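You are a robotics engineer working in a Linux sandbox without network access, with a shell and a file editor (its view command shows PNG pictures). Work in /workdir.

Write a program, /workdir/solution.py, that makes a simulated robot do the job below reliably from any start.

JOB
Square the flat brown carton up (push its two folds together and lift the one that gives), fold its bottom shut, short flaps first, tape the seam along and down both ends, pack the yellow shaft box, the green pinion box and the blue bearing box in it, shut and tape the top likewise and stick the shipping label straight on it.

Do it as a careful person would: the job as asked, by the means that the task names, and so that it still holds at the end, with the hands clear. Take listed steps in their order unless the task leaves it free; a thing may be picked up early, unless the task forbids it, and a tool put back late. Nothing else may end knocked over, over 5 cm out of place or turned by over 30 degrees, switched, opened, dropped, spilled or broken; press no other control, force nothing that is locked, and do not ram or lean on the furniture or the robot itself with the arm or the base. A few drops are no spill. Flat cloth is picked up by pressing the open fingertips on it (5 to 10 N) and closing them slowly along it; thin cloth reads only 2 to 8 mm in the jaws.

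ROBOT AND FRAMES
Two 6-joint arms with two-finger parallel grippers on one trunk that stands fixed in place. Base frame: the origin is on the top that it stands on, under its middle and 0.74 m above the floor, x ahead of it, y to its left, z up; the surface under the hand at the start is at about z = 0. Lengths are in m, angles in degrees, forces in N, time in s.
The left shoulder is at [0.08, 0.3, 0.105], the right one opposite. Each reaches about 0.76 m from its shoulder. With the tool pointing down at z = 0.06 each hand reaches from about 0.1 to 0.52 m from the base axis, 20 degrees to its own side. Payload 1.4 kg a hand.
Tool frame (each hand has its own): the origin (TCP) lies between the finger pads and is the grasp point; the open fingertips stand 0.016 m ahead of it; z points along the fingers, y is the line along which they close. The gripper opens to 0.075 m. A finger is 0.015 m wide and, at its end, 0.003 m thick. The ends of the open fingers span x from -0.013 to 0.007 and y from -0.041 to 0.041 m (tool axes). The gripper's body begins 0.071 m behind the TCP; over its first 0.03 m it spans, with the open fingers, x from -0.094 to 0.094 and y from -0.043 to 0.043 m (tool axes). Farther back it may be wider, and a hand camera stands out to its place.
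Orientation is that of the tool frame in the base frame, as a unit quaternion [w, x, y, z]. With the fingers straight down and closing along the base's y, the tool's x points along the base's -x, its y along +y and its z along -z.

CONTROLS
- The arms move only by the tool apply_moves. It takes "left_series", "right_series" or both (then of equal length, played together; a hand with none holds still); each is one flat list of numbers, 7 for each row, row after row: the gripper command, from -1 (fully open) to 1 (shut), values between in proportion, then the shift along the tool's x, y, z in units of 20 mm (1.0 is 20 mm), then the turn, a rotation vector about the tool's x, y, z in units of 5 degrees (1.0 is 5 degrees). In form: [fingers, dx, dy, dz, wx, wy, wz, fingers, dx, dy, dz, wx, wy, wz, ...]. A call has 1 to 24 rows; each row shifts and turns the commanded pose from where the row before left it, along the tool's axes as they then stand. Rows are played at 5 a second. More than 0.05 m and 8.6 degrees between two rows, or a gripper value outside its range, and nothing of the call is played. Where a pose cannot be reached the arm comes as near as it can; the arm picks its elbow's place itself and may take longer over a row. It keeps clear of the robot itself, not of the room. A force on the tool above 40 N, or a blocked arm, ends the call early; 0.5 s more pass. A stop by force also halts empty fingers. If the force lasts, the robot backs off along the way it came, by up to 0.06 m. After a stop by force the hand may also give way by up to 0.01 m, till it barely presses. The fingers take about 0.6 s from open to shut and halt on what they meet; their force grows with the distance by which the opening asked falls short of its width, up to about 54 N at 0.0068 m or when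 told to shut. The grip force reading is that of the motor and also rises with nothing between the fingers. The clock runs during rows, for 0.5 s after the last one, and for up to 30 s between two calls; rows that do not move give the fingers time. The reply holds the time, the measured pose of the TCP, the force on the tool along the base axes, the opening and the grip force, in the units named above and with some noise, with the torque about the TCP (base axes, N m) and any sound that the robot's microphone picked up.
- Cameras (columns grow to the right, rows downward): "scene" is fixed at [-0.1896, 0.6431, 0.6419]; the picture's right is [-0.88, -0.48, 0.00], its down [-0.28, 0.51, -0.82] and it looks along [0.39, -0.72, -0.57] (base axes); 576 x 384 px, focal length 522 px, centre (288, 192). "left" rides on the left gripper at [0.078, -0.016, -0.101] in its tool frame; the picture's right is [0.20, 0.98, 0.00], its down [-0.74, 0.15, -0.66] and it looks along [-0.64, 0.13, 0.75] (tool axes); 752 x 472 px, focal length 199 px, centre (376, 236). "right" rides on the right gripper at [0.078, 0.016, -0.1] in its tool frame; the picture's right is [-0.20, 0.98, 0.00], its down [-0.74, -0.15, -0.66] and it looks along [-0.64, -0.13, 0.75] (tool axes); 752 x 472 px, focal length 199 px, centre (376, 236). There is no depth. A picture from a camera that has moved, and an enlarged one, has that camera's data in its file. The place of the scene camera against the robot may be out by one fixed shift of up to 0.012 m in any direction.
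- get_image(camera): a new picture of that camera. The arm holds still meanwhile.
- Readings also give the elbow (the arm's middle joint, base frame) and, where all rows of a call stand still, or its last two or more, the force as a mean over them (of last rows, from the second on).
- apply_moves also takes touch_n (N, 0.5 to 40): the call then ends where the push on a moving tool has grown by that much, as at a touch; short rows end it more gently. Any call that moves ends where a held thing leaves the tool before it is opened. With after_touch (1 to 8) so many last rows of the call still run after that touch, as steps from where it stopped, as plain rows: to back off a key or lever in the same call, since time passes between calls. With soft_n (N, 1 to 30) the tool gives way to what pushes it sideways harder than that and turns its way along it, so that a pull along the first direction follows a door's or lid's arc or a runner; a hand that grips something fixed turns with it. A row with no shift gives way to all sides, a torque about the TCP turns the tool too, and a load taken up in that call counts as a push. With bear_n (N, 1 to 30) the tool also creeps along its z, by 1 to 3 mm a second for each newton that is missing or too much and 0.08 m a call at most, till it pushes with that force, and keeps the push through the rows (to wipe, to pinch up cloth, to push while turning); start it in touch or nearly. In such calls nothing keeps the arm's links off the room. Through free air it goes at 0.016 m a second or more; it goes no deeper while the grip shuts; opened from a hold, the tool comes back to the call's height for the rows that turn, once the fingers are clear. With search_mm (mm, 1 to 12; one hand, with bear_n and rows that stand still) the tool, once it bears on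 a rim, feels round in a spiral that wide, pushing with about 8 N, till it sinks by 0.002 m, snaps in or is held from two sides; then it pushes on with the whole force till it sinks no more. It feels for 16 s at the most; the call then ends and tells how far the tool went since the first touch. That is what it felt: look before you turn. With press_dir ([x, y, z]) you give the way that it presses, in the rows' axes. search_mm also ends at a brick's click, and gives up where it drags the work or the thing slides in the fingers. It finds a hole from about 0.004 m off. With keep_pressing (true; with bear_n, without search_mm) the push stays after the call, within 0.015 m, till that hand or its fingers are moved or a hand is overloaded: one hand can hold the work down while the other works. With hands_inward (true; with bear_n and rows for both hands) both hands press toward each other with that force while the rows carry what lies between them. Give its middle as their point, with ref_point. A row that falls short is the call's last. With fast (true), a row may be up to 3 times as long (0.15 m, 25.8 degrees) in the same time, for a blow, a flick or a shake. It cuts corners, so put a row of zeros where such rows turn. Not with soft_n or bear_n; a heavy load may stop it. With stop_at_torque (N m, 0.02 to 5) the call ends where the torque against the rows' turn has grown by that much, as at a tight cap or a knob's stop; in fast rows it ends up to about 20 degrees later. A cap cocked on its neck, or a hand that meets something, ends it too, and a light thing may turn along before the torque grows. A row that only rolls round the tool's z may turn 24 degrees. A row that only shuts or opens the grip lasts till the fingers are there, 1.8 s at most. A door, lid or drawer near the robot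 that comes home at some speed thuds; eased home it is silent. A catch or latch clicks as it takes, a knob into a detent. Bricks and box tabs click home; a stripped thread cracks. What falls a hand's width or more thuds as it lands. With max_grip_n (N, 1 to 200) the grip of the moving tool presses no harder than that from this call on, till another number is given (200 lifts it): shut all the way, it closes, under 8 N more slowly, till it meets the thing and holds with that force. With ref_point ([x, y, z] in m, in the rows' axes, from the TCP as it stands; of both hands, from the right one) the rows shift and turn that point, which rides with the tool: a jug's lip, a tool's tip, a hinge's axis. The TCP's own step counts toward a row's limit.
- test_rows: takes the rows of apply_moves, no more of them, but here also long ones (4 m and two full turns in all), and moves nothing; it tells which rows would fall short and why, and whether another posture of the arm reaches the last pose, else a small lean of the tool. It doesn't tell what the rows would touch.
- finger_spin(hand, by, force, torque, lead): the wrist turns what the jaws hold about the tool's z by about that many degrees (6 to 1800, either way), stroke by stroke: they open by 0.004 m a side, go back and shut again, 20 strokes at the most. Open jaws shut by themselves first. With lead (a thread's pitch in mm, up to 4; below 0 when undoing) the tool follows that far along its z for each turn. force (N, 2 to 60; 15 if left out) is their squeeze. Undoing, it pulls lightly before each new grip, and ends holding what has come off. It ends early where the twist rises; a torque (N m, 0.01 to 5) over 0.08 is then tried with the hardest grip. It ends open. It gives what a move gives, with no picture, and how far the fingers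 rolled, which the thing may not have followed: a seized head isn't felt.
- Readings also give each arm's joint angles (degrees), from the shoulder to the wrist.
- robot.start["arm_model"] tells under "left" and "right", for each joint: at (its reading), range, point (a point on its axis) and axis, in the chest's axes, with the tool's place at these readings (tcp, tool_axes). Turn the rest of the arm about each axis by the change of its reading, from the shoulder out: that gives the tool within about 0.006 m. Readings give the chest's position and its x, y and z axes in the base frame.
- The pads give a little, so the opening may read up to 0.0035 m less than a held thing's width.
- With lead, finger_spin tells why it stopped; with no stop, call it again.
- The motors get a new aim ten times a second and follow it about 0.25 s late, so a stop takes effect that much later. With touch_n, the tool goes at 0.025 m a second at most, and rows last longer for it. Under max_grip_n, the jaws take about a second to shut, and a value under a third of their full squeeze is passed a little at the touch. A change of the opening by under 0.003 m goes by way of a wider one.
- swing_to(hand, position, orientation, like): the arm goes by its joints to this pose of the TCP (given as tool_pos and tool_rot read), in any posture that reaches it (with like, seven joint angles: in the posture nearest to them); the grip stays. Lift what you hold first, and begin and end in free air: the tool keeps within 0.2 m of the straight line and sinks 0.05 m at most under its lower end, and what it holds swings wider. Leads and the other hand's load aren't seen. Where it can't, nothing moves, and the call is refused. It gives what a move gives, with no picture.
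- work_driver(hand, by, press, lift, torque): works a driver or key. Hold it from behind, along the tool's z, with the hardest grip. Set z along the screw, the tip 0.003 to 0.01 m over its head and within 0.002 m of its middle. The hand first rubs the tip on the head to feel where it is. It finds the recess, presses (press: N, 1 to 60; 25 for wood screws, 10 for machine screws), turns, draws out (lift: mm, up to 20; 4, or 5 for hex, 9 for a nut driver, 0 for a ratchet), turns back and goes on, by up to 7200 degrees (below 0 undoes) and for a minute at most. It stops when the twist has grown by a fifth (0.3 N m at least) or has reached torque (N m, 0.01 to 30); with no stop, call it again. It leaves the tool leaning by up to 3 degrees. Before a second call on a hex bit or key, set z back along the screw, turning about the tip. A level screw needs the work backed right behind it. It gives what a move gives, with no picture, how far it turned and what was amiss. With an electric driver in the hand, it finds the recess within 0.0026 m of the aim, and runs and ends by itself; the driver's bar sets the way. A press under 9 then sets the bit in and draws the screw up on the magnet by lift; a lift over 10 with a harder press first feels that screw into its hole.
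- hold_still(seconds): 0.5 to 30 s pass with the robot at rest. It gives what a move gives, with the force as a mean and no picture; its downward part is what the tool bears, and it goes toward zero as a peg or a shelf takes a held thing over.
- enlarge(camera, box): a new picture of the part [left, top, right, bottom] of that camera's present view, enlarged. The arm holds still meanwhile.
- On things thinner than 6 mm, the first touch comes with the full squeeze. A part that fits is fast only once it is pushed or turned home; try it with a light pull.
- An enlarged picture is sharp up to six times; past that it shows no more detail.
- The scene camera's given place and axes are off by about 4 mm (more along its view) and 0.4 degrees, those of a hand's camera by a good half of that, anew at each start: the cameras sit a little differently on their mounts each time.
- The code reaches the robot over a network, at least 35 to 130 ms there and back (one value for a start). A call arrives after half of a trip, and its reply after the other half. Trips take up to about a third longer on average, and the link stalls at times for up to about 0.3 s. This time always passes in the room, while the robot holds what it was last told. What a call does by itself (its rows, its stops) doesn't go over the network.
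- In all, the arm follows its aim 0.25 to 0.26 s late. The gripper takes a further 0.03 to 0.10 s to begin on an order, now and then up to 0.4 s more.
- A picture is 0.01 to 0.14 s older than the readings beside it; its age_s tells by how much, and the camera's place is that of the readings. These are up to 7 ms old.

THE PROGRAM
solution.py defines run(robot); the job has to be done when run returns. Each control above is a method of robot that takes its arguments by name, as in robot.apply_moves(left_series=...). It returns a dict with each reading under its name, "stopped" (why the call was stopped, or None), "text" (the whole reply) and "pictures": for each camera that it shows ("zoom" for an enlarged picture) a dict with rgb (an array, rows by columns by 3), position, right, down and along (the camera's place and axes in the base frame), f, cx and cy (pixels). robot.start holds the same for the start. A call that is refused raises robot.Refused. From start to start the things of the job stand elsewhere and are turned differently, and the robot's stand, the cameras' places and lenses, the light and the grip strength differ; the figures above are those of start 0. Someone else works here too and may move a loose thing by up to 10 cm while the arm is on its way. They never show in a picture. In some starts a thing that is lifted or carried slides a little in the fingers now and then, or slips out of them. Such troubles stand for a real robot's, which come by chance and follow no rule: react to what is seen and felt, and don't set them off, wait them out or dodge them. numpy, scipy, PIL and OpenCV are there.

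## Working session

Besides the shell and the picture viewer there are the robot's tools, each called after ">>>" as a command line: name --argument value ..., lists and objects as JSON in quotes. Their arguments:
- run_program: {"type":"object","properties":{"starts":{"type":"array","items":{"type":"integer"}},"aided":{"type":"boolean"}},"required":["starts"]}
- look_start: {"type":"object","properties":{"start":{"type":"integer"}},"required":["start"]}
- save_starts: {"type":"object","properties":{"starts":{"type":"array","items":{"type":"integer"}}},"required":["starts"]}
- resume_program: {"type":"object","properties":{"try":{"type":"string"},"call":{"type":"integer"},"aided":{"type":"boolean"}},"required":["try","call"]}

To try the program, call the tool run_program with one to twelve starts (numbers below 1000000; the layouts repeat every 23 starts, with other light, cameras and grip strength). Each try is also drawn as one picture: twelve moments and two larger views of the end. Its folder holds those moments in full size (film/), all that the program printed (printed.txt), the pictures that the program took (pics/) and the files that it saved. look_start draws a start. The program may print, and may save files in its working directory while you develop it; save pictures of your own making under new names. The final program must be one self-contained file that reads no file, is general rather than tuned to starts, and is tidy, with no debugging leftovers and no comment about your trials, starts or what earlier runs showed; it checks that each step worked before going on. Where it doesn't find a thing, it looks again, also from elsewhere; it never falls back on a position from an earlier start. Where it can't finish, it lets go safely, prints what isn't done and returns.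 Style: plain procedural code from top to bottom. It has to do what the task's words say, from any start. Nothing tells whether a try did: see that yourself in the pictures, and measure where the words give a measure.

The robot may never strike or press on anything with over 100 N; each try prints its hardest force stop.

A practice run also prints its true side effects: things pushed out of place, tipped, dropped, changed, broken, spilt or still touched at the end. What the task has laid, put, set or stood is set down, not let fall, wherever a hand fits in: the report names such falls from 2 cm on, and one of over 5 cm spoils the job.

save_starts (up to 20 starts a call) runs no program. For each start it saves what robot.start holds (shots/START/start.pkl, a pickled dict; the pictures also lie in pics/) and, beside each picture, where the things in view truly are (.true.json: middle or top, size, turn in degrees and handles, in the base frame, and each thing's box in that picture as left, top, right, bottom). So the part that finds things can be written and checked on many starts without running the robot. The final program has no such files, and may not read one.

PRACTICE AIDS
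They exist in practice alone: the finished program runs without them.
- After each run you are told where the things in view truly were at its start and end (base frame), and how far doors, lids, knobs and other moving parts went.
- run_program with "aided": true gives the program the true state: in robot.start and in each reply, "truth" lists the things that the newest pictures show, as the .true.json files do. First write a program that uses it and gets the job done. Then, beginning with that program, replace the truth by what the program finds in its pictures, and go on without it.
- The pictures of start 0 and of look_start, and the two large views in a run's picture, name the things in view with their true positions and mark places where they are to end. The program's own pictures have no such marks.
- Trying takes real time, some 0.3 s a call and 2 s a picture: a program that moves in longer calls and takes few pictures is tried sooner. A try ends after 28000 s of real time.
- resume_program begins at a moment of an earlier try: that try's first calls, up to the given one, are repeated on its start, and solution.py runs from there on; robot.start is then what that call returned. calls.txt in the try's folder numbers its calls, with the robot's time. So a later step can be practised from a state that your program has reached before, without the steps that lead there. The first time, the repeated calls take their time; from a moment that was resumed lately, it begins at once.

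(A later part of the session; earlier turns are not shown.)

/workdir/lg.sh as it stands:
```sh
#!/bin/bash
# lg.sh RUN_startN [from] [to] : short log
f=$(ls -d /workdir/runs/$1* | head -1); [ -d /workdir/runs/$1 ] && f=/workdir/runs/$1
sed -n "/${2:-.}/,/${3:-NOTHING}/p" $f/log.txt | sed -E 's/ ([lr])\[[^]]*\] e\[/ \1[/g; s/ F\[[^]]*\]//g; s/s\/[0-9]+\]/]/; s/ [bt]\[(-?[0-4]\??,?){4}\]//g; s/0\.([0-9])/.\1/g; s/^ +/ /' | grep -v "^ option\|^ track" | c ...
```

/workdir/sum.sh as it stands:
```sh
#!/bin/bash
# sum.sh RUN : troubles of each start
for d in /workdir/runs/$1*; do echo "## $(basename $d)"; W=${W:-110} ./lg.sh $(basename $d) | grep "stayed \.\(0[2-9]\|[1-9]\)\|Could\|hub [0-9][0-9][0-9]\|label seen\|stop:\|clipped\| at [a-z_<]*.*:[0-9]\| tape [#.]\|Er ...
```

>>> run_program --starts '[115,117,118,120,126,127,129,130,132,134,136,143]' --aided true

```text
start 115: the program ran to its end; ended at 1158 s after 715 calls; force stops 0; side effects: none; picture: runs/079_start115/film.png
truly, at the start (base frame, m): flat brown carton middle [0.122, -0.063, 0.002], turned -94.0 degrees; yellow shaft box middle [0.245, 0.159, 0.017], turned -124.0 degrees; flat brown carton inside top [0.078, -0.059, 0.089], turned -94.0 degrees; green pinion box middle [0.118, 0.117, 0.015], turned 154.0 degrees; blue bearing box middle [0.033, 0.128, 0.01], turned 166.0 degrees; shipping label middle [0.223, -0.472, 0.075], turned -99.0 degrees; label feeder middle [0.256, -0.477, 0.038], turned -99.0 degrees; red tape gun middle [0.067, -0.528, 0.029], turned 86.0 degrees; flat brown carton right top flap middle [0.196, -0.274, 0.005], turned to -0.0 degrees (shut 90.0, open 0.0); flat brown carton back top flap middle [0.203, -0.239, 0.012], turned to 0.0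 degrees (shut 90.0, open 0.0); flat brown carton back wall middle [0.109, -0.232, 0.012], turned to 178.0 degrees (shut 90.0, open 0.0); flat brown carton back bottom flap middle [0.016, -0.225, 0.012], turned to 0.0 degrees (shut 90.0, open 0.0); leaflet middle [0.387, -0.154, 0.133], turned -94.0 degrees; flat brown carton left top flap middle [0.215, -0.035, 0.009], turned to 0.0 degrees (shut 90.0, open 0.0); flat brown carton front top flap middle [0.216, -0.07, 0.002], turned to 0.0 degrees (shut 90.0, open 0.0); flat brown carton left wall middle [0.125, -0.028, 0.009], turned to 2.0 degrees (shut 90.0, open 0.0)
truly, at the end (base frame, m): flat brown carton middle [0.135, 0.22, 0.052], turned 74.0 degrees; shipping label middle [0.176, 0.198, 0.105], turned -16.0 degrees; flat brown carton right top flap middle [0.24, 0.273, 0.099], turned to 89.9 degrees (shut 90.0, open 0.0); flat brown carton back top flap middle [0.26, 0.186, 0.103], turned to 89.9 degrees (shut 90.0, open 0.0); flat brown carton front top flap middle [0.176, 0.208, 0.103], turned to 90.2 degrees (shut 90.0, open 0.0); leaflet middle [0.385, -0.153, 0.133], turned -93.0 degrees; flat brown carton right wall middle [0.252, 0.314, 0.052], turned to 89.5 degrees (shut 90.0, open 0.0); flat brown carton left top flap middle [0.196, 0.121, 0.099], turned to 89.9 degrees (shut 90.0, open 0.0); flat brown carton back wall middle [0.302, 0.174, 0.052], turned to 90.5 degrees (shut 90.0, open 0.0); label feeder middle [0.255, -0.477, 0.038], turned -99.0 degrees; flat brown carton left wall middle [0.185, 0.08, 0.052], turned to 89.5 degrees (shut 90.0, open 0.0)
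truly, parts that move: flat brown carton right top flap turns from 90 (shut) to 0 (open) degrees: -0 at the start, -0 to 125.3 on the way, 89.9 at the end; flat brown carton back top flap turns from 90 (shut) to 0 (open) degrees: 0 at the start, 0 to 90.3 on the way, 89.9 at the end; flat brown carton back wall turns from 90 (shut) to 0 (open) degrees: 178 at the start, 45 to 178 on the way, 90.5 at the end; flat brown carton back bottom flap turns from 90 (shut) to 0 (open) degrees: 0 at the start, -1.5 to 90.3 on the way, 90 at the end; flat brown carton left top flap turns from 90 (shut) to 0 (open) degrees: 0 at the start, 0 to 150 on the way, 89.9 at the end; flat brown carton front top flap turns from 90 (shut) to 0 (open) degrees: 0 at the start, -1.8 to 90.3 on the way, 90.2 at the end; flat brown carton left wall turns from 90 (shut) to 0 (open) degrees: 2 at the start, 2 to 135 on the way, 89.5 at the end; flat brown carton front bottom flap turns from 90 (shut) to 0 (open) degrees: 0 at the start, -1.4 to 90.3 on the way, 90 at the end

start 117: the program ran to its end; ended at 1079 s after 661 calls; force stops 0; side effects: none; picture: runs/079_start117/film.png
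truly, at the start (base frame, m): yellow shaft box middle [0.253, 0.248, 0.017], turned -156.0 degrees; flat brown carton inside top [0.114, -0.049, 0.089], turned -111.0 degrees; green pinion box middle [0.158, 0.142, 0.015], turned 144.0 degrees; blue bearing box middle [0.04, 0.132, 0.01], turned -79.0 degrees; shipping label middle [0.323, -0.422, 0.075], turned -115.0 degrees; label feeder middle [0.353, -0.436, 0.038], turned -115.0 degrees; red tape gun middle [0.159, -0.549, 0.029], turned 83.0 degrees; flat brown carton back top flap middle [0.183, -0.257, 0.012], turned to 0.0 degrees (shut 90.0, open 0.0); leaflet middle [0.419, -0.103, 0.133], turned -104.0 degrees; flat brown carton back wall middle [0.095, -0.223, 0.012], turned to 178.0 degrees (shut 90.0, open 0.0); flat brown carton front top flap middle [0.243, -0.098, 0.002], turned to 0.0 degrees (shut 90.0, open 0.0); flat brown carton left top flap middle [0.252, -0.064, 0.009], turned to 0.0 degrees (shut 90.0, open 0.0); flat brown carton left wall middle [0.168, -0.032, 0.009], turned to 2.0 degrees (shut 90.0, open 0.0); flat brown carton left bottom flap middle [0.084, 0.0, 0.009], turned to 0.0 degrees (shut 90.0, open 0.0); flat brown carton back bottom flap middle [0.008, -0.19, 0.012], turned to 0.0 degrees (shut 90.0, open 0.0)
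truly, at the end (base frame, m): flat brown carton middle [0.137, 0.218, 0.052], turned 73.0 degrees; shipping label middle [0.178, 0.2, 0.105], turned -15.0 degrees; flat brown carton right top flap middle [0.243, 0.269, 0.099], turned to 89.9 degrees (shut 90.0, open 0.0); flat brown carton back top flap middle [0.262, 0.182, 0.103], turned to 90.0 degrees (shut 90.0, open 0.0); flat brown carton front top flap middle [0.178, 0.206, 0.103], turned to 90.2 degrees (shut 90.0, open 0.0); flat brown carton right wall middle [0.256, 0.31, 0.052], turned to 89.5 degrees (shut 90.0, open 0.0); flat brown carton left top flap middle [0.197, 0.118, 0.099], turned to 89.9 degrees (shut 90.0, open 0.0); flat brown carton back wall middle [0.304, 0.169, 0.052], turned to 90.5 degrees (shut 90.0, open 0.0); leaflet middle [0.417, -0.086, 0.133], turned -105.0 degrees; label feeder middle [0.353, -0.436, 0.038], turned -115.0 degrees; flat brown carton left wall middle [0.185, 0.077, 0.052], turned to 89.5 degrees (shut 90.0, open 0.0)
truly, parts that move: flat brown carton back top flap turns from 90 (shut) to 0 (open) degrees: 0 at the start, -1.1 to 90.3 on the way, 90 at the end; flat brown carton back wall turns from 90 (shut) to 0 (open) degrees: 178 at the start, 45 to 178 on the way, 90.5 at the end; flat brown carton front top flap turns from 90 (shut) to 0 (open) degrees: 0 at the start, -1.3 to 90.3 on the way, 90.2 at the end; flat brown carton left top flap turns from 90 (shut) to 0 (open) degrees: 0 at the start, 0 to 149.6 on the way, 89.9 at the end; flat brown carton left wall turns from 90 (shut) to 0 (open) degrees: 2 at the start, 2 to 135 on the way, 89.5 at the end; flat brown carton left bottom flap turns from 90 (shut) to 0 (open) degrees: 0 at the start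, 0 to 152.1 on the way, 89.7 at the end; flat brown carton back bottom flap turns from 90 (shut) to 0 (open) degrees: 0 at the start, -1.9 to 90.3 on the way, 90 at the end; flat brown carton front bottom flap turns from 90 (shut) to 0 (open) degrees: 0 at the start, 0 to 90.3 on the way, 90 at the end

start 118: the program ran to its end; ended at 899 s after 519 calls; force stops 0; side effects: none; picture: runs/079_start118/film.png
truly, at the start (base frame, m): flat brown carton middle [0.235, 0.205, 0.002], turned 90.0 degrees; yellow shaft box middle [0.204, -0.114, 0.017], turned -123.0 degrees; flat brown carton inside top [0.28, 0.205, 0.089], turned 90.0 degrees; green pinion box middle [0.093, -0.133, 0.015], turned -151.0 degrees; blue bearing box middle [0.205, 0.026, 0.01], turned -106.0 degrees; shipping label middle [0.092, 0.6, 0.075], turned 90.0 degrees; flat brown carton back bottom flap middle [0.329, 0.375, 0.012], turned to 0.0 degrees (shut 90.0, open 0.0); flat brown carton front bottom flap middle [0.329, 0.205, 0.002], turned to 0.0 degrees (shut 90.0, open 0.0); flat brown carton left bottom flap middle [0.325, 0.17, 0.009], turned to 0.0 degrees (shut 90.0, open 0.0); flat brown carton back wall middle [0.235, 0.375, 0.012], turned to 178.0 degrees (shut 90.0, open 0.0); flat brown carton left wall middle [0.235, 0.17, 0.009], turned to 2.0 degrees (shut 90.0, open 0.0); flat brown carton back top flap middle [0.141, 0.375, 0.012], turned to 0.0 degrees (shut 90.0, open 0.0); flat brown carton front top flap middle [0.141, 0.205, 0.002], turned to 0.0 degrees (shut 90.0, open 0.0); flat brown carton left top flap middle [0.145, 0.17, 0.009], turned to 0.0 degrees (shut 90.0, open 0.0); red tape gun middle [0.28, 0.686, 0.029],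 turned -82.0 degrees
truly, at the end (base frame, m): flat brown carton middle [0.288, -0.071, 0.052], turned -156.0 degrees; shipping label middle [0.25, -0.037, 0.105], turned -65.0 degrees; flat brown carton left top flap middle [0.322, 0.039, 0.099], turned to 89.9 degrees (shut 90.0, open 0.0); flat brown carton back top flap middle [0.231, 0.046, 0.103], turned to 90.0 degrees (shut 90.0, open 0.0); flat brown carton front top flap middle [0.27, -0.032, 0.103], turned to 90.2 degrees (shut 90.0, open 0.0); flat brown carton back wall middle [0.213, 0.085, 0.052], turned to 91.2 degrees (shut 90.0, open 0.0); flat brown carton left wall middle [0.361, 0.057, 0.052], turned to 88.8 degrees (shut 90.0, open 0.0); flat brown carton right top flap middle [0.179, -0.025, 0.098], turned to 91.2 degrees (shut 90.0, open 0.0)
truly, parts that move: flat brown carton back bottom flap turns from 90 (shut) to 0 (open) degrees: 0 at the start, 0 to 90.3 on the way, 90 at the end; flat brown carton front bottom flap turns from 90 (shut) to 0 (open) degrees: 0 at the start, 0 to 90.3 on the way, 90 at the end; flat brown carton left bottom flap turns from 90 (shut) to 0 (open) degrees: 0 at the start, 0 to 147.4 on the way, 89.8 at the end; flat brown carton back wall turns from 90 (shut) to 0 (open) degrees: 178 at the start, 45 to 178 on the way, 91.2 at the end; flat brown carton left wall turns from 90 (shut) to 0 (open) degrees: 2 at the start, 2 to 135 on the way, 88.8 at the end; flat brown carton back top flap turns from 90 (shut) to 0 (open) degrees: 0 at the start, -1.4 to 90.3 on the way, 90 at the end; flat brown carton front top flap turns from 90 (shut) to 0 (open) degrees: 0 at the start, 0 to 90.3 on the way, 90.2 at the end; flat brown carton left top flap turns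 from 90 (shut) to 0 (open) degrees: 0 at the start, 0 to 123.8 on the way, 89.9 at the end

start 120: the program ran to its end; ended at 849 s after 522 calls; force stops 0; side effects: none; picture: runs/079_start120/film.png
truly, at the start (base frame, m): flat brown carton middle [0.316, 0.24, 0.002], turned 101.0 degrees; yellow shaft box middle [0.191, 0.015, 0.017], turned -5.0 degrees; flat brown carton inside top [0.359, 0.249, 0.089], turned 101.0 degrees; green pinion box middle [0.181, -0.083, 0.015], turned -57.0 degrees; blue bearing box middle [0.326, -0.017, 0.01], turned 109.0 degrees; shipping label middle [0.085, 0.606, 0.075], turned 89.0 degrees; flat brown carton front bottom flap middle [0.408, 0.258, 0.002], turned to 0.0 degrees (shut 90.0, open 0.0); flat brown carton left bottom flap middle [0.411, 0.223, 0.009], turned to 0.0 degrees (shut 90.0, open 0.0); flat brown carton left wall middle [0.322, 0.206, 0.009], turned to 2.0 degrees (shut 90.0, open 0.0); flat brown carton back bottom flap middle [0.374, 0.425, 0.012], turned to 0.0 degrees (shut 90.0, open 0.0); flat brown carton back wall middle [0.282, 0.407, 0.012], turned to 178.0 degrees (shut 90.0, open 0.0); flat brown carton front top flap middle [0.224, 0.222, 0.002], turned to 0.0 degrees (shut 90.0, open 0.0); flat brown carton left top flap middle [0.234, 0.188, 0.009], turned to 0.0 degrees (shut 90.0, open 0.0); flat brown carton back top flap middle [0.19, 0.388, 0.012], turned to 0.0 degrees (shut 90.0, open 0.0); red tape gun middle [0.264, 0.67, 0.029], turned -90.0 degrees
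truly, at the end (base frame, m): flat brown carton middle [0.285, -0.067, 0.052], turned -153.0 degrees; shipping label middle [0.258, -0.028, 0.105], turned -62.0 degrees; flat brown carton left top flap middle [0.316, 0.047, 0.099], turned to 89.7 degrees (shut 90.0, open 0.0); flat brown carton back top flap middle [0.226, 0.05, 0.103], turned to 90.0 degrees (shut 90.0, open 0.0); flat brown carton front top flap middle [0.266, -0.029, 0.103], turned to 90.0 degrees (shut 90.0, open 0.0); flat brown carton left wall middle [0.354, 0.066, 0.052], turned to 90.3 degrees (shut 90.0, open 0.0); flat brown carton back wall middle [0.207, 0.088, 0.052], turned to 89.7 degrees (shut 90.0, open 0.0); flat brown carton right top flap middle [0.176, -0.026, 0.098], turned to 91.2 degrees (shut 90.0, open 0.0)
truly, parts that move: flat brown carton front bottom flap turns from 90 (shut) to 0 (open) degrees: 0 at the start, -1.5 to 90.3 on the way, 90 at the end; flat brown carton left bottom flap turns from 90 (shut) to 0 (open) degrees: 0 at the start, 0 to 143.4 on the way, 89.8 at the end; flat brown carton left wall turns from 90 (shut) to 0 (open) degrees: 2 at the start, 2 to 135 on the way, 90.3 at the end; flat brown carton back bottom flap turns from 90 (shut) to 0 (open) degrees: 0 at the start, -1.4 to 90.3 on the way, 90 at the end; flat brown carton back wall turns from 90 (shut) to 0 (open) degrees: 178 at the start, 45 to 178 on the way, 89.7 at the end; flat brown carton front top flap turns from 90 (shut) to 0 (open) degrees: 0 at the start, 0 to 90.3 on the way, 90 at the end; flat brown carton left top flap turns from 90 (shut) to 0 (open) degrees: 0 at the start, 0 to 126.5 on the way, 89.7 at the end; flat brown carton back top flap turns from 90 (shut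) to 0 (open) degrees: 0 at the start, -1.5 to 90.3 on the way, 90 at the end

start 126: the program ran to its end; ended at 852 s after 510 calls; force stops 0; side effects: none; picture: runs/079_start126/film.png
truly, at the start (base frame, m): yellow shaft box middle [0.23, -0.067, 0.017], turned 133.0 degrees; flat brown carton inside top [0.23, 0.155, 0.089], turned 90.0 degrees; green pinion box middle [0.283, -0.255, 0.015], turned -67.0 degrees; blue bearing box middle [0.162, -0.211, 0.01], turned 132.0 degrees; shipping label middle [0.042, 0.55, 0.075], turned 90.0 degrees; flat brown carton back bottom flap middle [0.279, 0.325, 0.012], turned to 0.0 degrees (shut 90.0, open 0.0); flat brown carton front bottom flap middle [0.279, 0.155, 0.002], turned to 0.0 degrees (shut 90.0, open 0.0); flat brown carton back wall middle [0.185, 0.325, 0.012], turned to 178.0 degrees (shut 90.0, open 0.0); flat brown carton left bottom flap middle [0.275, 0.12, 0.009], turned to 0.0 degrees (shut 90.0, open 0.0); flat brown carton left wall middle [0.185, 0.12, 0.009], turned to 2.0 degrees (shut 90.0, open 0.0); flat brown carton back top flap middle [0.091, 0.325, 0.012], turned to 0.0 degrees (shut 90.0, open 0.0); flat brown carton left top flap middle [0.095, 0.12, 0.009], turned to 0.0 degrees (shut 90.0, open 0.0); red tape gun middle [0.23, 0.636, 0.029], turned -82.0 degrees
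truly, at the end (base frame, m): flat brown carton middle [0.279, -0.085, 0.052], turned -155.0 degrees; shipping label middle [0.252, -0.057, 0.105], turned -64.0 degrees; flat brown carton front top flap middle [0.261, -0.046, 0.103], turned to 90.2 degrees (shut 90.0, open 0.0); flat brown carton left top flap middle [0.312, 0.025, 0.099], turned to 89.9 degrees (shut 90.0, open 0.0); flat brown carton back top flap middle [0.219, 0.031, 0.103], turned to 90.0 degrees (shut 90.0, open 0.0); flat brown carton right top flap middle [0.168, -0.039, 0.099], turned to 89.9 degrees (shut 90.0, open 0.0); flat brown carton back wall middle [0.201, 0.07, 0.052], turned to 91.7 degrees (shut 90.0, open 0.0); flat brown carton left wall middle [0.35, 0.044, 0.052], turned to 88.3 degrees (shut 90.0, open 0.0)
truly, parts that move: flat brown carton back bottom flap turns from 90 (shut) to 0 (open) degrees: 0 at the start, -1.5 to 90.3 on the way, 90 at the end; flat brown carton front bottom flap turns from 90 (shut) to 0 (open) degrees: 0 at the start, -1.5 to 90.3 on the way, 90 at the end; flat brown carton back wall turns from 90 (shut) to 0 (open) degrees: 178 at the start, 45 to 178 on the way, 91.7 at the end; flat brown carton left bottom flap turns from 90 (shut) to 0 (open) degrees: 0 at the start, 0 to 147.3 on the way, 89.7 at the end; flat brown carton left wall turns from 90 (shut) to 0 (open) degrees: 2 at the start, 2 to 135 on the way, 88.3 at the end; flat brown carton back top flap turns from 90 (shut) to 0 (open) degrees: 0 at the start, -1.3 to 90.3 on the way, 90 at the end; flat brown carton left top flap turns from 90 (shut) to 0 (open) degrees: 0 at the start, 0 to 124.4 on the way, 89.9 at the end; flat brown carton right bottom flap turns from 90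 (shut) to 0 (open) degrees: -0 at the start, -0 to 153 on the way, 89.8 at the end

start 127: the program ran to its end; ended at 1143 s after 676 calls; force stops 0; side effects: none; picture: runs/079_start127/film.png
truly, at the start (base frame, m): flat brown carton middle [0.21, -0.161, 0.002], turned -107.0 degrees; yellow shaft box middle [0.287, 0.074, 0.017], turned 4.0 degrees; flat brown carton inside top [0.167, -0.148, 0.089], turned -107.0 degrees; green pinion box middle [0.115, 0.106, 0.015], turned -97.0 degrees; blue bearing box middle [0.237, 0.246, 0.01], turned -160.0 degrees; shipping label middle [0.309, -0.507, 0.075], turned -126.0 degrees; flat brown carton back top flap middle [0.251, -0.35, 0.012], turned to 0.0 degrees (shut 90.0, open 0.0); flat brown carton front top flap middle [0.299, -0.188, 0.002], turned to 0.0 degrees (shut 90.0, open 0.0); flat brown carton back wall middle [0.161, -0.324, 0.012], turned to 178.0 degrees (shut 90.0, open 0.0); flat brown carton left top flap middle [0.306, -0.153, 0.009], turned to 0.0 degrees (shut 90.0, open 0.0); leaflet middle [0.478, -0.202, 0.133], turned -87.0 degrees; flat brown carton left wall middle [0.22, -0.127, 0.009], turned to 2.0 degrees (shut 90.0, open 0.0); label feeder middle [0.336, -0.526, 0.038], turned -126.0 degrees; flat brown carton back bottom flap middle [0.071, -0.297, 0.012], turned to 0.0 degrees (shut 90.0, open 0.0); flat brown carton front bottom flap middle [0.12, -0.134, 0.002], turned to 0.0 degrees (shut 90.0, open 0.0); flat brown carton left bottom flap middle [0.133, -0.101, 0.009], turned to 0.0 degrees (shut 90.0, open 0.0)
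truly, at the end (base frame, m): flat brown carton middle [0.14, 0.217, 0.052], turned 73.0 degrees; shipping label middle [0.184, 0.185, 0.105], turned -15.0 degrees; flat brown carton right top flap middle [0.246, 0.268, 0.099], turned to 89.9 degrees (shut 90.0, open 0.0); flat brown carton back top flap middle [0.265, 0.18, 0.103], turned to 90.0 degrees (shut 90.0, open 0.0); flat brown carton front top flap middle [0.181, 0.205, 0.103], turned to 90.2 degrees (shut 90.0, open 0.0); flat brown carton right wall middle [0.259, 0.309, 0.052], turned to 89.4 degrees (shut 90.0, open 0.0); flat brown carton left top flap middle [0.2, 0.117, 0.099], turned to 89.9 degrees (shut 90.0, open 0.0); flat brown carton back wall middle [0.306, 0.168, 0.052], turned to 90.6 degrees (shut 90.0, open 0.0); leaflet middle [0.482, -0.202, 0.133], turned -86.0 degrees; flat brown carton left wall middle [0.187, 0.076, 0.052], turned to 89.4 degrees (shut 90.0, open 0.0)
truly, parts that move: flat brown carton back top flap turns from 90 (shut) to 0 (open) degrees: 0 at the start, 0 to 90.3 on the way, 90 at the end; flat brown carton front top flap turns from 90 (shut) to 0 (open) degrees: 0 at the start, -1.3 to 90.3 on the way, 90.2 at the end; flat brown carton back wall turns from 90 (shut) to 0 (open) degrees: 178 at the start, 45 to 178 on the way, 90.6 at the end; flat brown carton left top flap turns from 90 (shut) to 0 (open) degrees: 0 at the start, -1.2 to 149.2 on the way, 89.9 at the end; flat brown carton left wall turns from 90 (shut) to 0 (open) degrees: 2 at the start, 2 to 135 on the way, 89.4 at the end; flat brown carton back bottom flap turns from 90 (shut) to 0 (open) degrees: 0 at the start, -1.1 to 90.3 on the way, 90 at the end; flat brown carton front bottom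 flap turns from 90 (shut) to 0 (open) degrees: 0 at the start, 0 to 90.3 on the way, 90 at the end; flat brown carton left bottom flap turns from 90 (shut) to 0 (open) degrees: 0 at the start, 0 to 151.9 on the way, 89.7 at the end

start 129: the program ran to its end; ended at 860 s after 515 calls; force stops 0; side effects: none; picture: runs/079_start129/film.png
truly, at the start (base frame, m): flat brown carton middle [0.185, 0.155, 0.002], turned 90.0 degrees; yellow shaft box middle [0.157, -0.061, 0.017], turned -165.0 degrees; flat brown carton inside top [0.23, 0.155, 0.089], turned 90.0 degrees; green pinion box middle [0.156, -0.228, 0.015], turned -81.0 degrees; blue bearing box middle [0.285, -0.07, 0.01], turned 96.0 degrees; shipping label middle [0.042, 0.55, 0.075], turned 90.0 degrees; flat brown carton back bottom flap middle [0.279, 0.325, 0.012], turned to 0.0 degrees (shut 90.0, open 0.0); flat brown carton front bottom flap middle [0.279, 0.155, 0.002], turned to 0.0 degrees (shut 90.0, open 0.0); flat brown carton back wall middle [0.185, 0.325, 0.012], turned to 178.0 degrees (shut 90.0, open 0.0); flat brown carton left bottom flap middle [0.275, 0.12, 0.009], turned to 0.0 degrees (shut 90.0, open 0.0); flat brown carton left wall middle [0.185, 0.12, 0.009], turned to 2.0 degrees (shut 90.0, open 0.0); flat brown carton back top flap middle [0.091, 0.325, 0.012], turned to 0.0 degrees (shut 90.0, open 0.0); flat brown carton front top flap middle [0.091, 0.155, 0.002], turned to 0.0 degrees (shut 90.0, open 0.0); red tape gun middle [0.23, 0.636, 0.029], turned -82.0 degrees; flat brown carton left top flap middle [0.095, 0.12, 0.009], turned to 0.0 degrees (shut 90.0, open 0.0)
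truly, at the end (base frame, m): flat brown carton middle [0.286, -0.075, 0.052], turned -155.0 degrees; shipping label middle [0.249, -0.04, 0.105], turned -65.0 degrees; flat brown carton left top flap middle [0.32, 0.036, 0.099], turned to 89.9 degrees (shut 90.0, open 0.0); flat brown carton back top flap middle [0.23, 0.043, 0.103], turned to 90.0 degrees (shut 90.0, open 0.0); flat brown carton front top flap middle [0.268, -0.036, 0.103], turned to 90.2 degrees (shut 90.0, open 0.0); flat brown carton back wall middle [0.212, 0.082, 0.052], turned to 90.6 degrees (shut 90.0, open 0.0); flat brown carton left wall middle [0.36, 0.055, 0.052], turned to 89.4 degrees (shut 90.0, open 0.0); flat brown carton right top flap middle [0.177, -0.029, 0.099], turned to 89.9 degrees (shut 90.0, open 0.0)
truly, parts that move: flat brown carton back bottom flap turns from 90 (shut) to 0 (open) degrees: 0 at the start, 0 to 90.3 on the way, 90 at the end; flat brown carton front bottom flap turns from 90 (shut) to 0 (open) degrees: 0 at the start, 0 to 90.3 on the way, 90 at the end; flat brown carton back wall turns from 90 (shut) to 0 (open) degrees: 178 at the start, 45 to 178 on the way, 90.6 at the end; flat brown carton left bottom flap turns from 90 (shut) to 0 (open) degrees: 0 at the start, 0 to 142.6 on the way, 89.7 at the end; flat brown carton left wall turns from 90 (shut) to 0 (open) degrees: 2 at the start, 2 to 135 on the way, 89.4 at the end; flat brown carton back top flap turns from 90 (shut) to 0 (open) degrees: 0 at the start, -1.5 to 90.3 on the way, 90 at the end; flat brown carton front top flap turns from 90 (shut) to 0 (open) degrees: 0 at the start, -0.8 to 90.3 on the way, 90.2 at the end; flat brown carton left top flap turns from 90 (shut) to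 0 (open) degrees: 0 at the start, 0 to 125.9 on the way, 89.9 at the end

start 130: the program ran to its end; ended at 856 s after 515 calls; force stops 0; side effects: none; picture: runs/079_start130/film.png
truly, at the start (base frame, m): yellow shaft box middle [0.323, 0.015, 0.017], turned 2.0 degrees; flat brown carton inside top [0.28, 0.205, 0.089], turned 90.0 degrees; green pinion box middle [0.379, -0.182, 0.015], turned -117.0 degrees; blue bearing box middle [0.176, -0.156, 0.01], turned -129.0 degrees; shipping label middle [0.092, 0.6, 0.075], turned 90.0 degrees; flat brown carton back bottom flap middle [0.329, 0.375, 0.012], turned to 0.0 degrees (shut 90.0, open 0.0); flat brown carton front bottom flap middle [0.329, 0.205, 0.002], turned to 0.0 degrees (shut 90.0, open 0.0); flat brown carton left bottom flap middle [0.325, 0.17, 0.009], turned to 0.0 degrees (shut 90.0, open 0.0); flat brown carton back wall middle [0.235, 0.375, 0.012], turned to 178.0 degrees (shut 90.0, open 0.0); flat brown carton left wall middle [0.235, 0.17, 0.009], turned to 2.0 degrees (shut 90.0, open 0.0); flat brown carton back top flap middle [0.141, 0.375, 0.012], turned to 0.0 degrees (shut 90.0, open 0.0); flat brown carton front top flap middle [0.141, 0.205, 0.002], turned to 0.0 degrees (shut 90.0, open 0.0); flat brown carton left top flap middle [0.145, 0.17, 0.009], turned to 0.0 degrees (shut 90.0, open 0.0); red tape gun middle [0.28, 0.686, 0.029], turned -82.0 degrees
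truly, at the end (base frame, m): flat brown carton middle [0.276, -0.076, 0.052], turned -154.0 degrees; shipping label middle [0.239, -0.039, 0.105], turned -63.0 degrees; flat brown carton left top flap middle [0.307, 0.035, 0.099], turned to 89.9 degrees (shut 90.0, open 0.0); flat brown carton back top flap middle [0.215, 0.039, 0.103], turned to 90.0 degrees (shut 90.0, open 0.0); flat brown carton front top flap middle [0.257, -0.037, 0.103], turned to 90.1 degrees (shut 90.0, open 0.0); flat brown carton back wall middle [0.196, 0.078, 0.052], turned to 91.3 degrees (shut 90.0, open 0.0); flat brown carton left wall middle [0.345, 0.055, 0.052], turned to 88.7 degrees (shut 90.0, open 0.0); flat brown carton right top flap middle [0.165, -0.033, 0.099], turned to 89.9 degrees (shut 90.0, open 0.0)
truly, parts that move: flat brown carton back bottom flap turns from 90 (shut) to 0 (open) degrees: 0 at the start, -1.5 to 90.3 on the way, 90 at the end; flat brown carton front bottom flap turns from 90 (shut) to 0 (open) degrees: 0 at the start, -1.5 to 90.3 on the way, 90 at the end; flat brown carton left bottom flap turns from 90 (shut) to 0 (open) degrees: 0 at the start, 0 to 148.1 on the way, 89.8 at the end; flat brown carton back wall turns from 90 (shut) to 0 (open) degrees: 178 at the start, 45 to 178 on the way, 91.3 at the end; flat brown carton left wall turns from 90 (shut) to 0 (open) degrees: 2 at the start, 2 to 135 on the way, 88.7 at the end; flat brown carton back top flap turns from 90 (shut) to 0 (open) degrees: 0 at the start, -1.3 to 90.3 on the way, 90 at the end; flat brown carton front top flap turns from 90 (shut) to 0 (open) degrees: 0 at the start, 0 to 90.3 on the way, 90.1 at the end; flat brown carton left top flap turns from 90 (shut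) to 0 (open) degrees: 0 at the start, 0 to 127 on the way, 89.9 at the end

start 132: the program ran to its end; ended at 813 s after 497 calls; force stops 0; side effects: none; picture: runs/079_start132/film.png
truly, at the start (base frame, m): yellow shaft box middle [0.15, -0.211, 0.017], turned 100.0 degrees; flat brown carton inside top [0.23, 0.155, 0.089], turned 90.0 degrees; green pinion box middle [0.253, -0.086, 0.015], turned 151.0 degrees; blue bearing box middle [0.152, -0.046, 0.01], turned 171.0 degrees; shipping label middle [0.042, 0.55, 0.075], turned 90.0 degrees; flat brown carton back bottom flap middle [0.279, 0.325, 0.012], turned to 0.0 degrees (shut 90.0, open 0.0); flat brown carton front bottom flap middle [0.279, 0.155, 0.002], turned to 0.0 degrees (shut 90.0, open 0.0); flat brown carton back wall middle [0.185, 0.325, 0.012], turned to 178.0 degrees (shut 90.0, open 0.0); flat brown carton left bottom flap middle [0.275, 0.12, 0.009], turned to 0.0 degrees (shut 90.0, open 0.0); flat brown carton left wall middle [0.185, 0.12, 0.009], turned to 2.0 degrees (shut 90.0, open 0.0); flat brown carton back top flap middle [0.091, 0.325, 0.012], turned to 0.0 degrees (shut 90.0, open 0.0); flat brown carton front top flap middle [0.091, 0.155, 0.002], turned to 0.0 degrees (shut 90.0, open 0.0); flat brown carton left top flap middle [0.095, 0.12, 0.009], turned to 0.0 degrees (shut 90.0, open 0.0); red tape gun middle [0.23, 0.636, 0.029], turned -82.0 degrees
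truly, at the end (base frame, m): flat brown carton middle [0.282, -0.079, 0.052], turned -155.0 degrees; shipping label middle [0.246, -0.042, 0.105], turned -64.0 degrees; flat brown carton front top flap middle [0.263, -0.04, 0.103], turned to 90.2 degrees (shut 90.0, open 0.0); flat brown carton back top flap middle [0.222, 0.037, 0.103], turned to 90.0 degrees (shut 90.0, open 0.0); flat brown carton left top flap middle [0.315, 0.031, 0.099], turned to 89.9 degrees (shut 90.0, open 0.0); flat brown carton right top flap middle [0.171, -0.034, 0.098], turned to 91.6 degrees (shut 90.0, open 0.0); flat brown carton back wall middle [0.204, 0.076, 0.052], turned to 91.6 degrees (shut 90.0, open 0.0); flat brown carton left wall middle [0.353, 0.05, 0.052], turned to 88.4 degrees (shut 90.0, open 0.0)
truly, parts that move: flat brown carton back bottom flap turns from 90 (shut) to 0 (open) degrees: 0 at the start, 0 to 90.3 on the way, 90 at the end; flat brown carton front bottom flap turns from 90 (shut) to 0 (open) degrees: 0 at the start, 0 to 90.3 on the way, 90 at the end; flat brown carton back wall turns from 90 (shut) to 0 (open) degrees: 178 at the start, 45 to 178 on the way, 91.6 at the end; flat brown carton left bottom flap turns from 90 (shut) to 0 (open) degrees: 0 at the start, 0 to 147.5 on the way, 89.8 at the end; flat brown carton left wall turns from 90 (shut) to 0 (open) degrees: 2 at the start, 2 to 135 on the way, 88.4 at the end; flat brown carton back top flap turns from 90 (shut) to 0 (open) degrees: 0 at the start, -0.7 to 90.3 on the way, 90 at the end; flat brown carton front top flap turns from 90 (shut) to 0 (open) degrees: 0 at the start, 0 to 90.3 on the way, 90.2 at the end; flat brown carton left top flap turns from 90 (shut) to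 0 (open) degrees: 0 at the start, 0 to 126 on the way, 89.9 at the end

start 134: the program ran to its end; ended at 983 s after 598 calls; force stops 0; side effects: none; picture: runs/079_start134/film.png
truly, at the start (base frame, m): flat brown carton middle [0.235, 0.105, 0.002], turned 90.0 degrees; yellow shaft box middle [0.195, -0.24, 0.017], turned -66.0 degrees; flat brown carton inside top [0.28, 0.105, 0.089], turned 90.0 degrees; green pinion box middle [0.312, -0.3, 0.015], turned 25.0 degrees; blue bearing box middle [0.252, -0.08, 0.01], turned -102.0 degrees; shipping label middle [0.092, 0.5, 0.075], turned 90.0 degrees; flat brown carton back bottom flap middle [0.329, 0.275, 0.012], turned to 0.0 degrees (shut 90.0, open 0.0); flat brown carton back wall middle [0.235, 0.275, 0.012], turned to 178.0 degrees (shut 90.0, open 0.0); flat brown carton front bottom flap middle [0.329, 0.105, 0.002], turned to 0.0 degrees (shut 90.0, open 0.0); flat brown carton left bottom flap middle [0.325, 0.07, 0.009], turned to 0.0 degrees (shut 90.0, open 0.0); flat brown carton back top flap middle [0.141, 0.275, 0.012], turned to 0.0 degrees (shut 90.0, open 0.0); flat brown carton left wall middle [0.235, 0.07, 0.009], turned to 2.0 degrees (shut 90.0, open 0.0); red tape gun middle [0.28, 0.586, 0.029], turned -82.0 degrees; flat brown carton front top flap middle [0.141, 0.105, 0.002], turned to 0.0 degrees (shut 90.0, open 0.0); flat brown carton left top flap middle [0.145, 0.07, 0.009], turned to 0.0 degrees (shut 90.0, open 0.0); label feeder middle [0.059, 0.5, 0.038], turned 90.0 degrees
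truly, at the end (base frame, m): flat brown carton middle [0.279, -0.075, 0.052], turned -153.0 degrees; shipping label middle [0.25, -0.036, 0.105], turned -62.0 degrees; flat brown carton left top flap middle [0.309, 0.037, 0.099], turned to 89.9 degrees (shut 90.0, open 0.0); flat brown carton back top flap middle [0.219, 0.041, 0.103], turned to 90.0 degrees (shut 90.0, open 0.0); flat brown carton front top flap middle [0.259, -0.036, 0.103], turned to 90.2 degrees (shut 90.0, open 0.0); flat brown carton left wall middle [0.348, 0.057, 0.052], turned to 89.3 degrees (shut 90.0, open 0.0); flat brown carton back wall middle [0.199, 0.08, 0.052], turned to 90.7 degrees (shut 90.0, open 0.0); flat brown carton right top flap middle [0.168, -0.032, 0.098], turned to 91.5 degrees (shut 90.0, open 0.0)
truly, parts that move: flat brown carton back bottom flap turns from 90 (shut) to 0 (open) degrees: 0 at the start, 0 to 90.3 on the way, 90 at the end; flat brown carton back wall turns from 90 (shut) to 0 (open) degrees: 178 at the start, 45 to 178 on the way, 90.7 at the end; flat brown carton front bottom flap turns from 90 (shut) to 0 (open) degrees: 0 at the start, 0 to 90.3 on the way, 90 at the end; flat brown carton left bottom flap turns from 90 (shut) to 0 (open) degrees: 0 at the start, 0 to 148.9 on the way, 89.8 at the end; flat brown carton back top flap turns from 90 (shut) to 0 (open) degrees: 0 at the start, -1.4 to 90.3 on the way, 90 at the end; flat brown carton left wall turns from 90 (shut) to 0 (open) degrees: 2 at the start, 2 to 135 on the way, 89.3 at the end; flat brown carton front top flap turns from 90 (shut) to 0 (open) degrees: 0 at the start, 0 to 90.3 on the way, 90.2 at the end; flat brown carton left top flap turns from 90 (shut) to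 0 (open) degrees: 0 at the start, 0 to 125.1 on the way, 89.9 at the end

start 136: the program ran to its end; ended at 863 s after 513 calls; force stops 0; side effects: none; picture: runs/079_start136/film.png
truly, at the start (base frame, m): yellow shaft box middle [0.137, -0.092, 0.017], turned -89.0 degrees; green pinion box middle [0.22, -0.183, 0.015], turned 160.0 degrees; blue bearing box middle [0.325, -0.089, 0.01], turned 13.0 degrees; shipping label middle [0.042, 0.55, 0.075], turned 90.0 degrees; flat brown carton back bottom flap middle [0.279, 0.325, 0.012], turned to 0.0 degrees (shut 90.0, open 0.0); flat brown carton right bottom flap middle [0.275, 0.36, 0.005], turned to -0.0 degrees (shut 90.0, open 0.0); flat brown carton front bottom flap middle [0.279, 0.155, 0.002], turned to 0.0 degrees (shut 90.0, open 0.0); flat brown carton back wall middle [0.185, 0.325, 0.012], turned to 178.0 degrees (shut 90.0, open 0.0); flat brown carton left bottom flap middle [0.275, 0.12, 0.009], turned to 0.0 degrees (shut 90.0, open 0.0); flat brown carton right wall middle [0.185, 0.36, 0.005], turned to 2.0 degrees (shut 90.0, open 0.0); flat brown carton left wall middle [0.185, 0.12, 0.009], turned to 2.0 degrees (shut 90.0, open 0.0); flat brown carton back top flap middle [0.091, 0.325, 0.012], turned to 0.0 degrees (shut 90.0, open 0.0); flat brown carton front top flap middle [0.091, 0.155, 0.002], turned to 0.0 degrees (shut 90.0, open 0.0); red tape gun middle [0.23, 0.636, 0.029], turned -82.0 degrees; flat brown carton left top flap middle [0.095, 0.12, 0.009], turned to 0.0 degrees (shut 90.0, open 0.0)
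truly, at the end (base frame, m): flat brown carton middle [0.286, -0.073, 0.052], turned -154.0 degrees; shipping label middle [0.256, -0.036, 0.105], turned -62.0 degrees; flat brown carton left top flap middle [0.319, 0.038, 0.099], turned to 89.9 degrees (shut 90.0, open 0.0); flat brown carton back top flap middle [0.227, 0.043, 0.103], turned to 90.0 degrees (shut 90.0, open 0.0); flat brown carton front top flap middle [0.268, -0.034, 0.103], turned to 90.2 degrees (shut 90.0, open 0.0); flat brown carton right top flap middle [0.176, -0.029, 0.099], turned to 89.9 degrees (shut 90.0, open 0.0); flat brown carton back wall middle [0.209, 0.082, 0.052], turned to 91.0 degrees (shut 90.0, open 0.0); flat brown carton left wall middle [0.357, 0.058, 0.052], turned to 89.0 degrees (shut 90.0, open 0.0)
truly, parts that move: flat brown carton back bottom flap turns from 90 (shut) to 0 (open) degrees: 0 at the start, -1.5 to 90.3 on the way, 90 at the end; flat brown carton right bottom flap turns from 90 (shut) to 0 (open) degrees: -0 at the start, -0 to 152.8 on the way, 89.8 at the end; flat brown carton front bottom flap turns from 90 (shut) to 0 (open) degrees: 0 at the start, -1.5 to 90.3 on the way, 90 at the end; flat brown carton back wall turns from 90 (shut) to 0 (open) degrees: 178 at the start, 45 to 178 on the way, 91 at the end; flat brown carton left bottom flap turns from 90 (shut) to 0 (open) degrees: 0 at the start, 0 to 146.4 on the way, 89.8 at the end; flat brown carton right wall turns from 90 (shut) to 0 (open) degrees: 2 at the start, 2 to 96 on the way, 89 at the end; flat brown carton left wall turns from 90 (shut) to 0 (open) degrees: 2 at the start, 2 to 135 on the way, 89 at the end; flat brown carton back top flap turns from 90 (shut) to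 0 (open) degrees: 0 at the start, -1.5 to 90.3 on the way, 90 at the end

start 143: the program ran to its end; ended at 889 s after 530 calls; force stops 0; side effects: none; picture: runs/079_start143/film.png
truly, at the start (base frame, m): flat brown carton middle [0.316, 0.24, 0.002], turned 101.0 degrees; yellow shaft box middle [0.191, 0.015, 0.017], turned -5.0 degrees; flat brown carton inside top [0.359, 0.249, 0.089], turned 101.0 degrees; green pinion box middle [0.181, -0.083, 0.015], turned -57.0 degrees; blue bearing box middle [0.326, -0.017, 0.01], turned 109.0 degrees; shipping label middle [0.085, 0.606, 0.075], turned 89.0 degrees; flat brown carton front bottom flap middle [0.408, 0.258, 0.002], turned to 0.0 degrees (shut 90.0, open 0.0); flat brown carton left bottom flap middle [0.411, 0.223, 0.009], turned to 0.0 degrees (shut 90.0, open 0.0); flat brown carton left wall middle [0.322, 0.206, 0.009], turned to 2.0 degrees (shut 90.0, open 0.0); flat brown carton back bottom flap middle [0.374, 0.425, 0.012], turned to 0.0 degrees (shut 90.0, open 0.0); flat brown carton back wall middle [0.282, 0.407, 0.012], turned to 178.0 degrees (shut 90.0, open 0.0); flat brown carton front top flap middle [0.224, 0.222, 0.002], turned to 0.0 degrees (shut 90.0, open 0.0); flat brown carton left top flap middle [0.234, 0.188, 0.009], turned to 0.0 degrees (shut 90.0, open 0.0); flat brown carton back top flap middle [0.19, 0.388, 0.012], turned to 0.0 degrees (shut 90.0, open 0.0); red tape gun middle [0.264, 0.67, 0.029], turned -90.0 degrees
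truly, at the end (base frame, m): flat brown carton middle [0.289, -0.071, 0.052], turned -155.0 degrees; shipping label middle [0.257, -0.03, 0.105], turned -64.0 degrees; flat brown carton left top flap middle [0.322, 0.038, 0.099], turned to 89.7 degrees (shut 90.0, open 0.0); flat brown carton back top flap middle [0.228, 0.045, 0.103], turned to 90.0 degrees (shut 90.0, open 0.0); flat brown carton front top flap middle [0.271, -0.032, 0.103], turned to 89.9 degrees (shut 90.0, open 0.0); flat brown carton back wall middle [0.21, 0.084, 0.052], turned to 92.2 degrees (shut 90.0, open 0.0); flat brown carton left wall middle [0.36, 0.057, 0.052], turned to 87.8 degrees (shut 90.0, open 0.0); flat brown carton right top flap middle [0.177, -0.025, 0.099], turned to 89.7 degrees (shut 90.0, open 0.0)
truly, parts that move: flat brown carton front bottom flap turns from 90 (shut) to 0 (open) degrees: 0 at the start, -0.5 to 90.2 on the way, 90 at the end; flat brown carton left bottom flap turns from 90 (shut) to 0 (open) degrees: 0 at the start, 0 to 148.6 on the way, 89.8 at the end; flat brown carton left wall turns from 90 (shut) to 0 (open) degrees: 2 at the start, 2 to 135 on the way, 87.8 at the end; flat brown carton back bottom flap turns from 90 (shut) to 0 (open) degrees: 0 at the start, -0.1 to 90.3 on the way, 90 at the end; flat brown carton back wall turns from 90 (shut) to 0 (open) degrees: 178 at the start, 45 to 178 on the way, 92.2 at the end; flat brown carton front top flap turns from 90 (shut) to 0 (open) degrees: 0 at the start, -0.9 to 90.3 on the way, 89.9 at the end; flat brown carton left top flap turns from 90 (shut) to 0 (open) degrees: 0 at the start, 0 to 124.2 on the way, 89.7 at the end; flat brown carton back top flap turns from 90 (shut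) to 0 (open) degrees: 0 at the start, -0.7 to 90.3 on the way, 90 at the end
```

```bash
cd /workdir && C=700 ./sum.sh 079
```

```text
## 079_start115
TEXT 131 left hand out of reach, approached as far as the arm can: row 4 (row 4: the arm would meet the robot;stop: left hand out of reach, approached as far as the arm can: row 4 (row 4: the arm would meet the robot's ;Could not tape the bottom: the roller has run off the seam.;at tape_seam:2149 with_gun:2106 lay_tape:2078 stick:2026 roll:2015;2  tape #+;label seen .0 7975;Done.;

## 079_start117
TEXT 126 left hand out of reach, approached as far as the arm can: row 3 (row 3: the arm would meet the robot;stop: left hand out of reach, approached as far as the arm can: row 3 (row 3: the arm would meet the robot's ;2  tape #+;label seen 1.0 7911;Done.;

## 079_start118
tape #+.#+;tape #+;label seen .8 7871;Done.;

## 079_start120
2  stop: (left hand): the arm was blocked;tape #+;2  stop: (left hand): the arm was blocked;tape #+.#+;label seen .0 7596;Done.;

## 079_start126
tape #+.#+;tape ####.#+;label seen .0 7818;Done.;

## 079_start127
tape .#+;hub 162 2571 2057 1373;stop: aside -.011;stop: aside .022;stop: aside -.011;stop: aside .022;tape #+;label seen 1.2 7971;Done.;

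## 079_start129
stop: aside -.011;tape #+;hub 104 2892 2469 1351;tape #+;label seen .0 7694;Done.;

## 079_start130
2  tape #+.#+;label seen -1.1 7560;Done.;

## 079_start132
tape #+.#+.#+;tape #+.#+;label seen .0 7894;Done.;

## 079_start134
hub 418 2708 2050 1952;tape #+;hub 966 2358 1062 963;tape #+;label seen -1.2 7705;Done.;

## 079_start136
tape #+.#+;tape #+..#+;label seen .0 7686;Done.;

## 079_start143
stop: (left hand): the arm was blocked;stop: aside -.011;tape #+.#+;2  stop: (left hand): the arm was blocked;tape #+.#+;label seen .0 7702;Done.;
```

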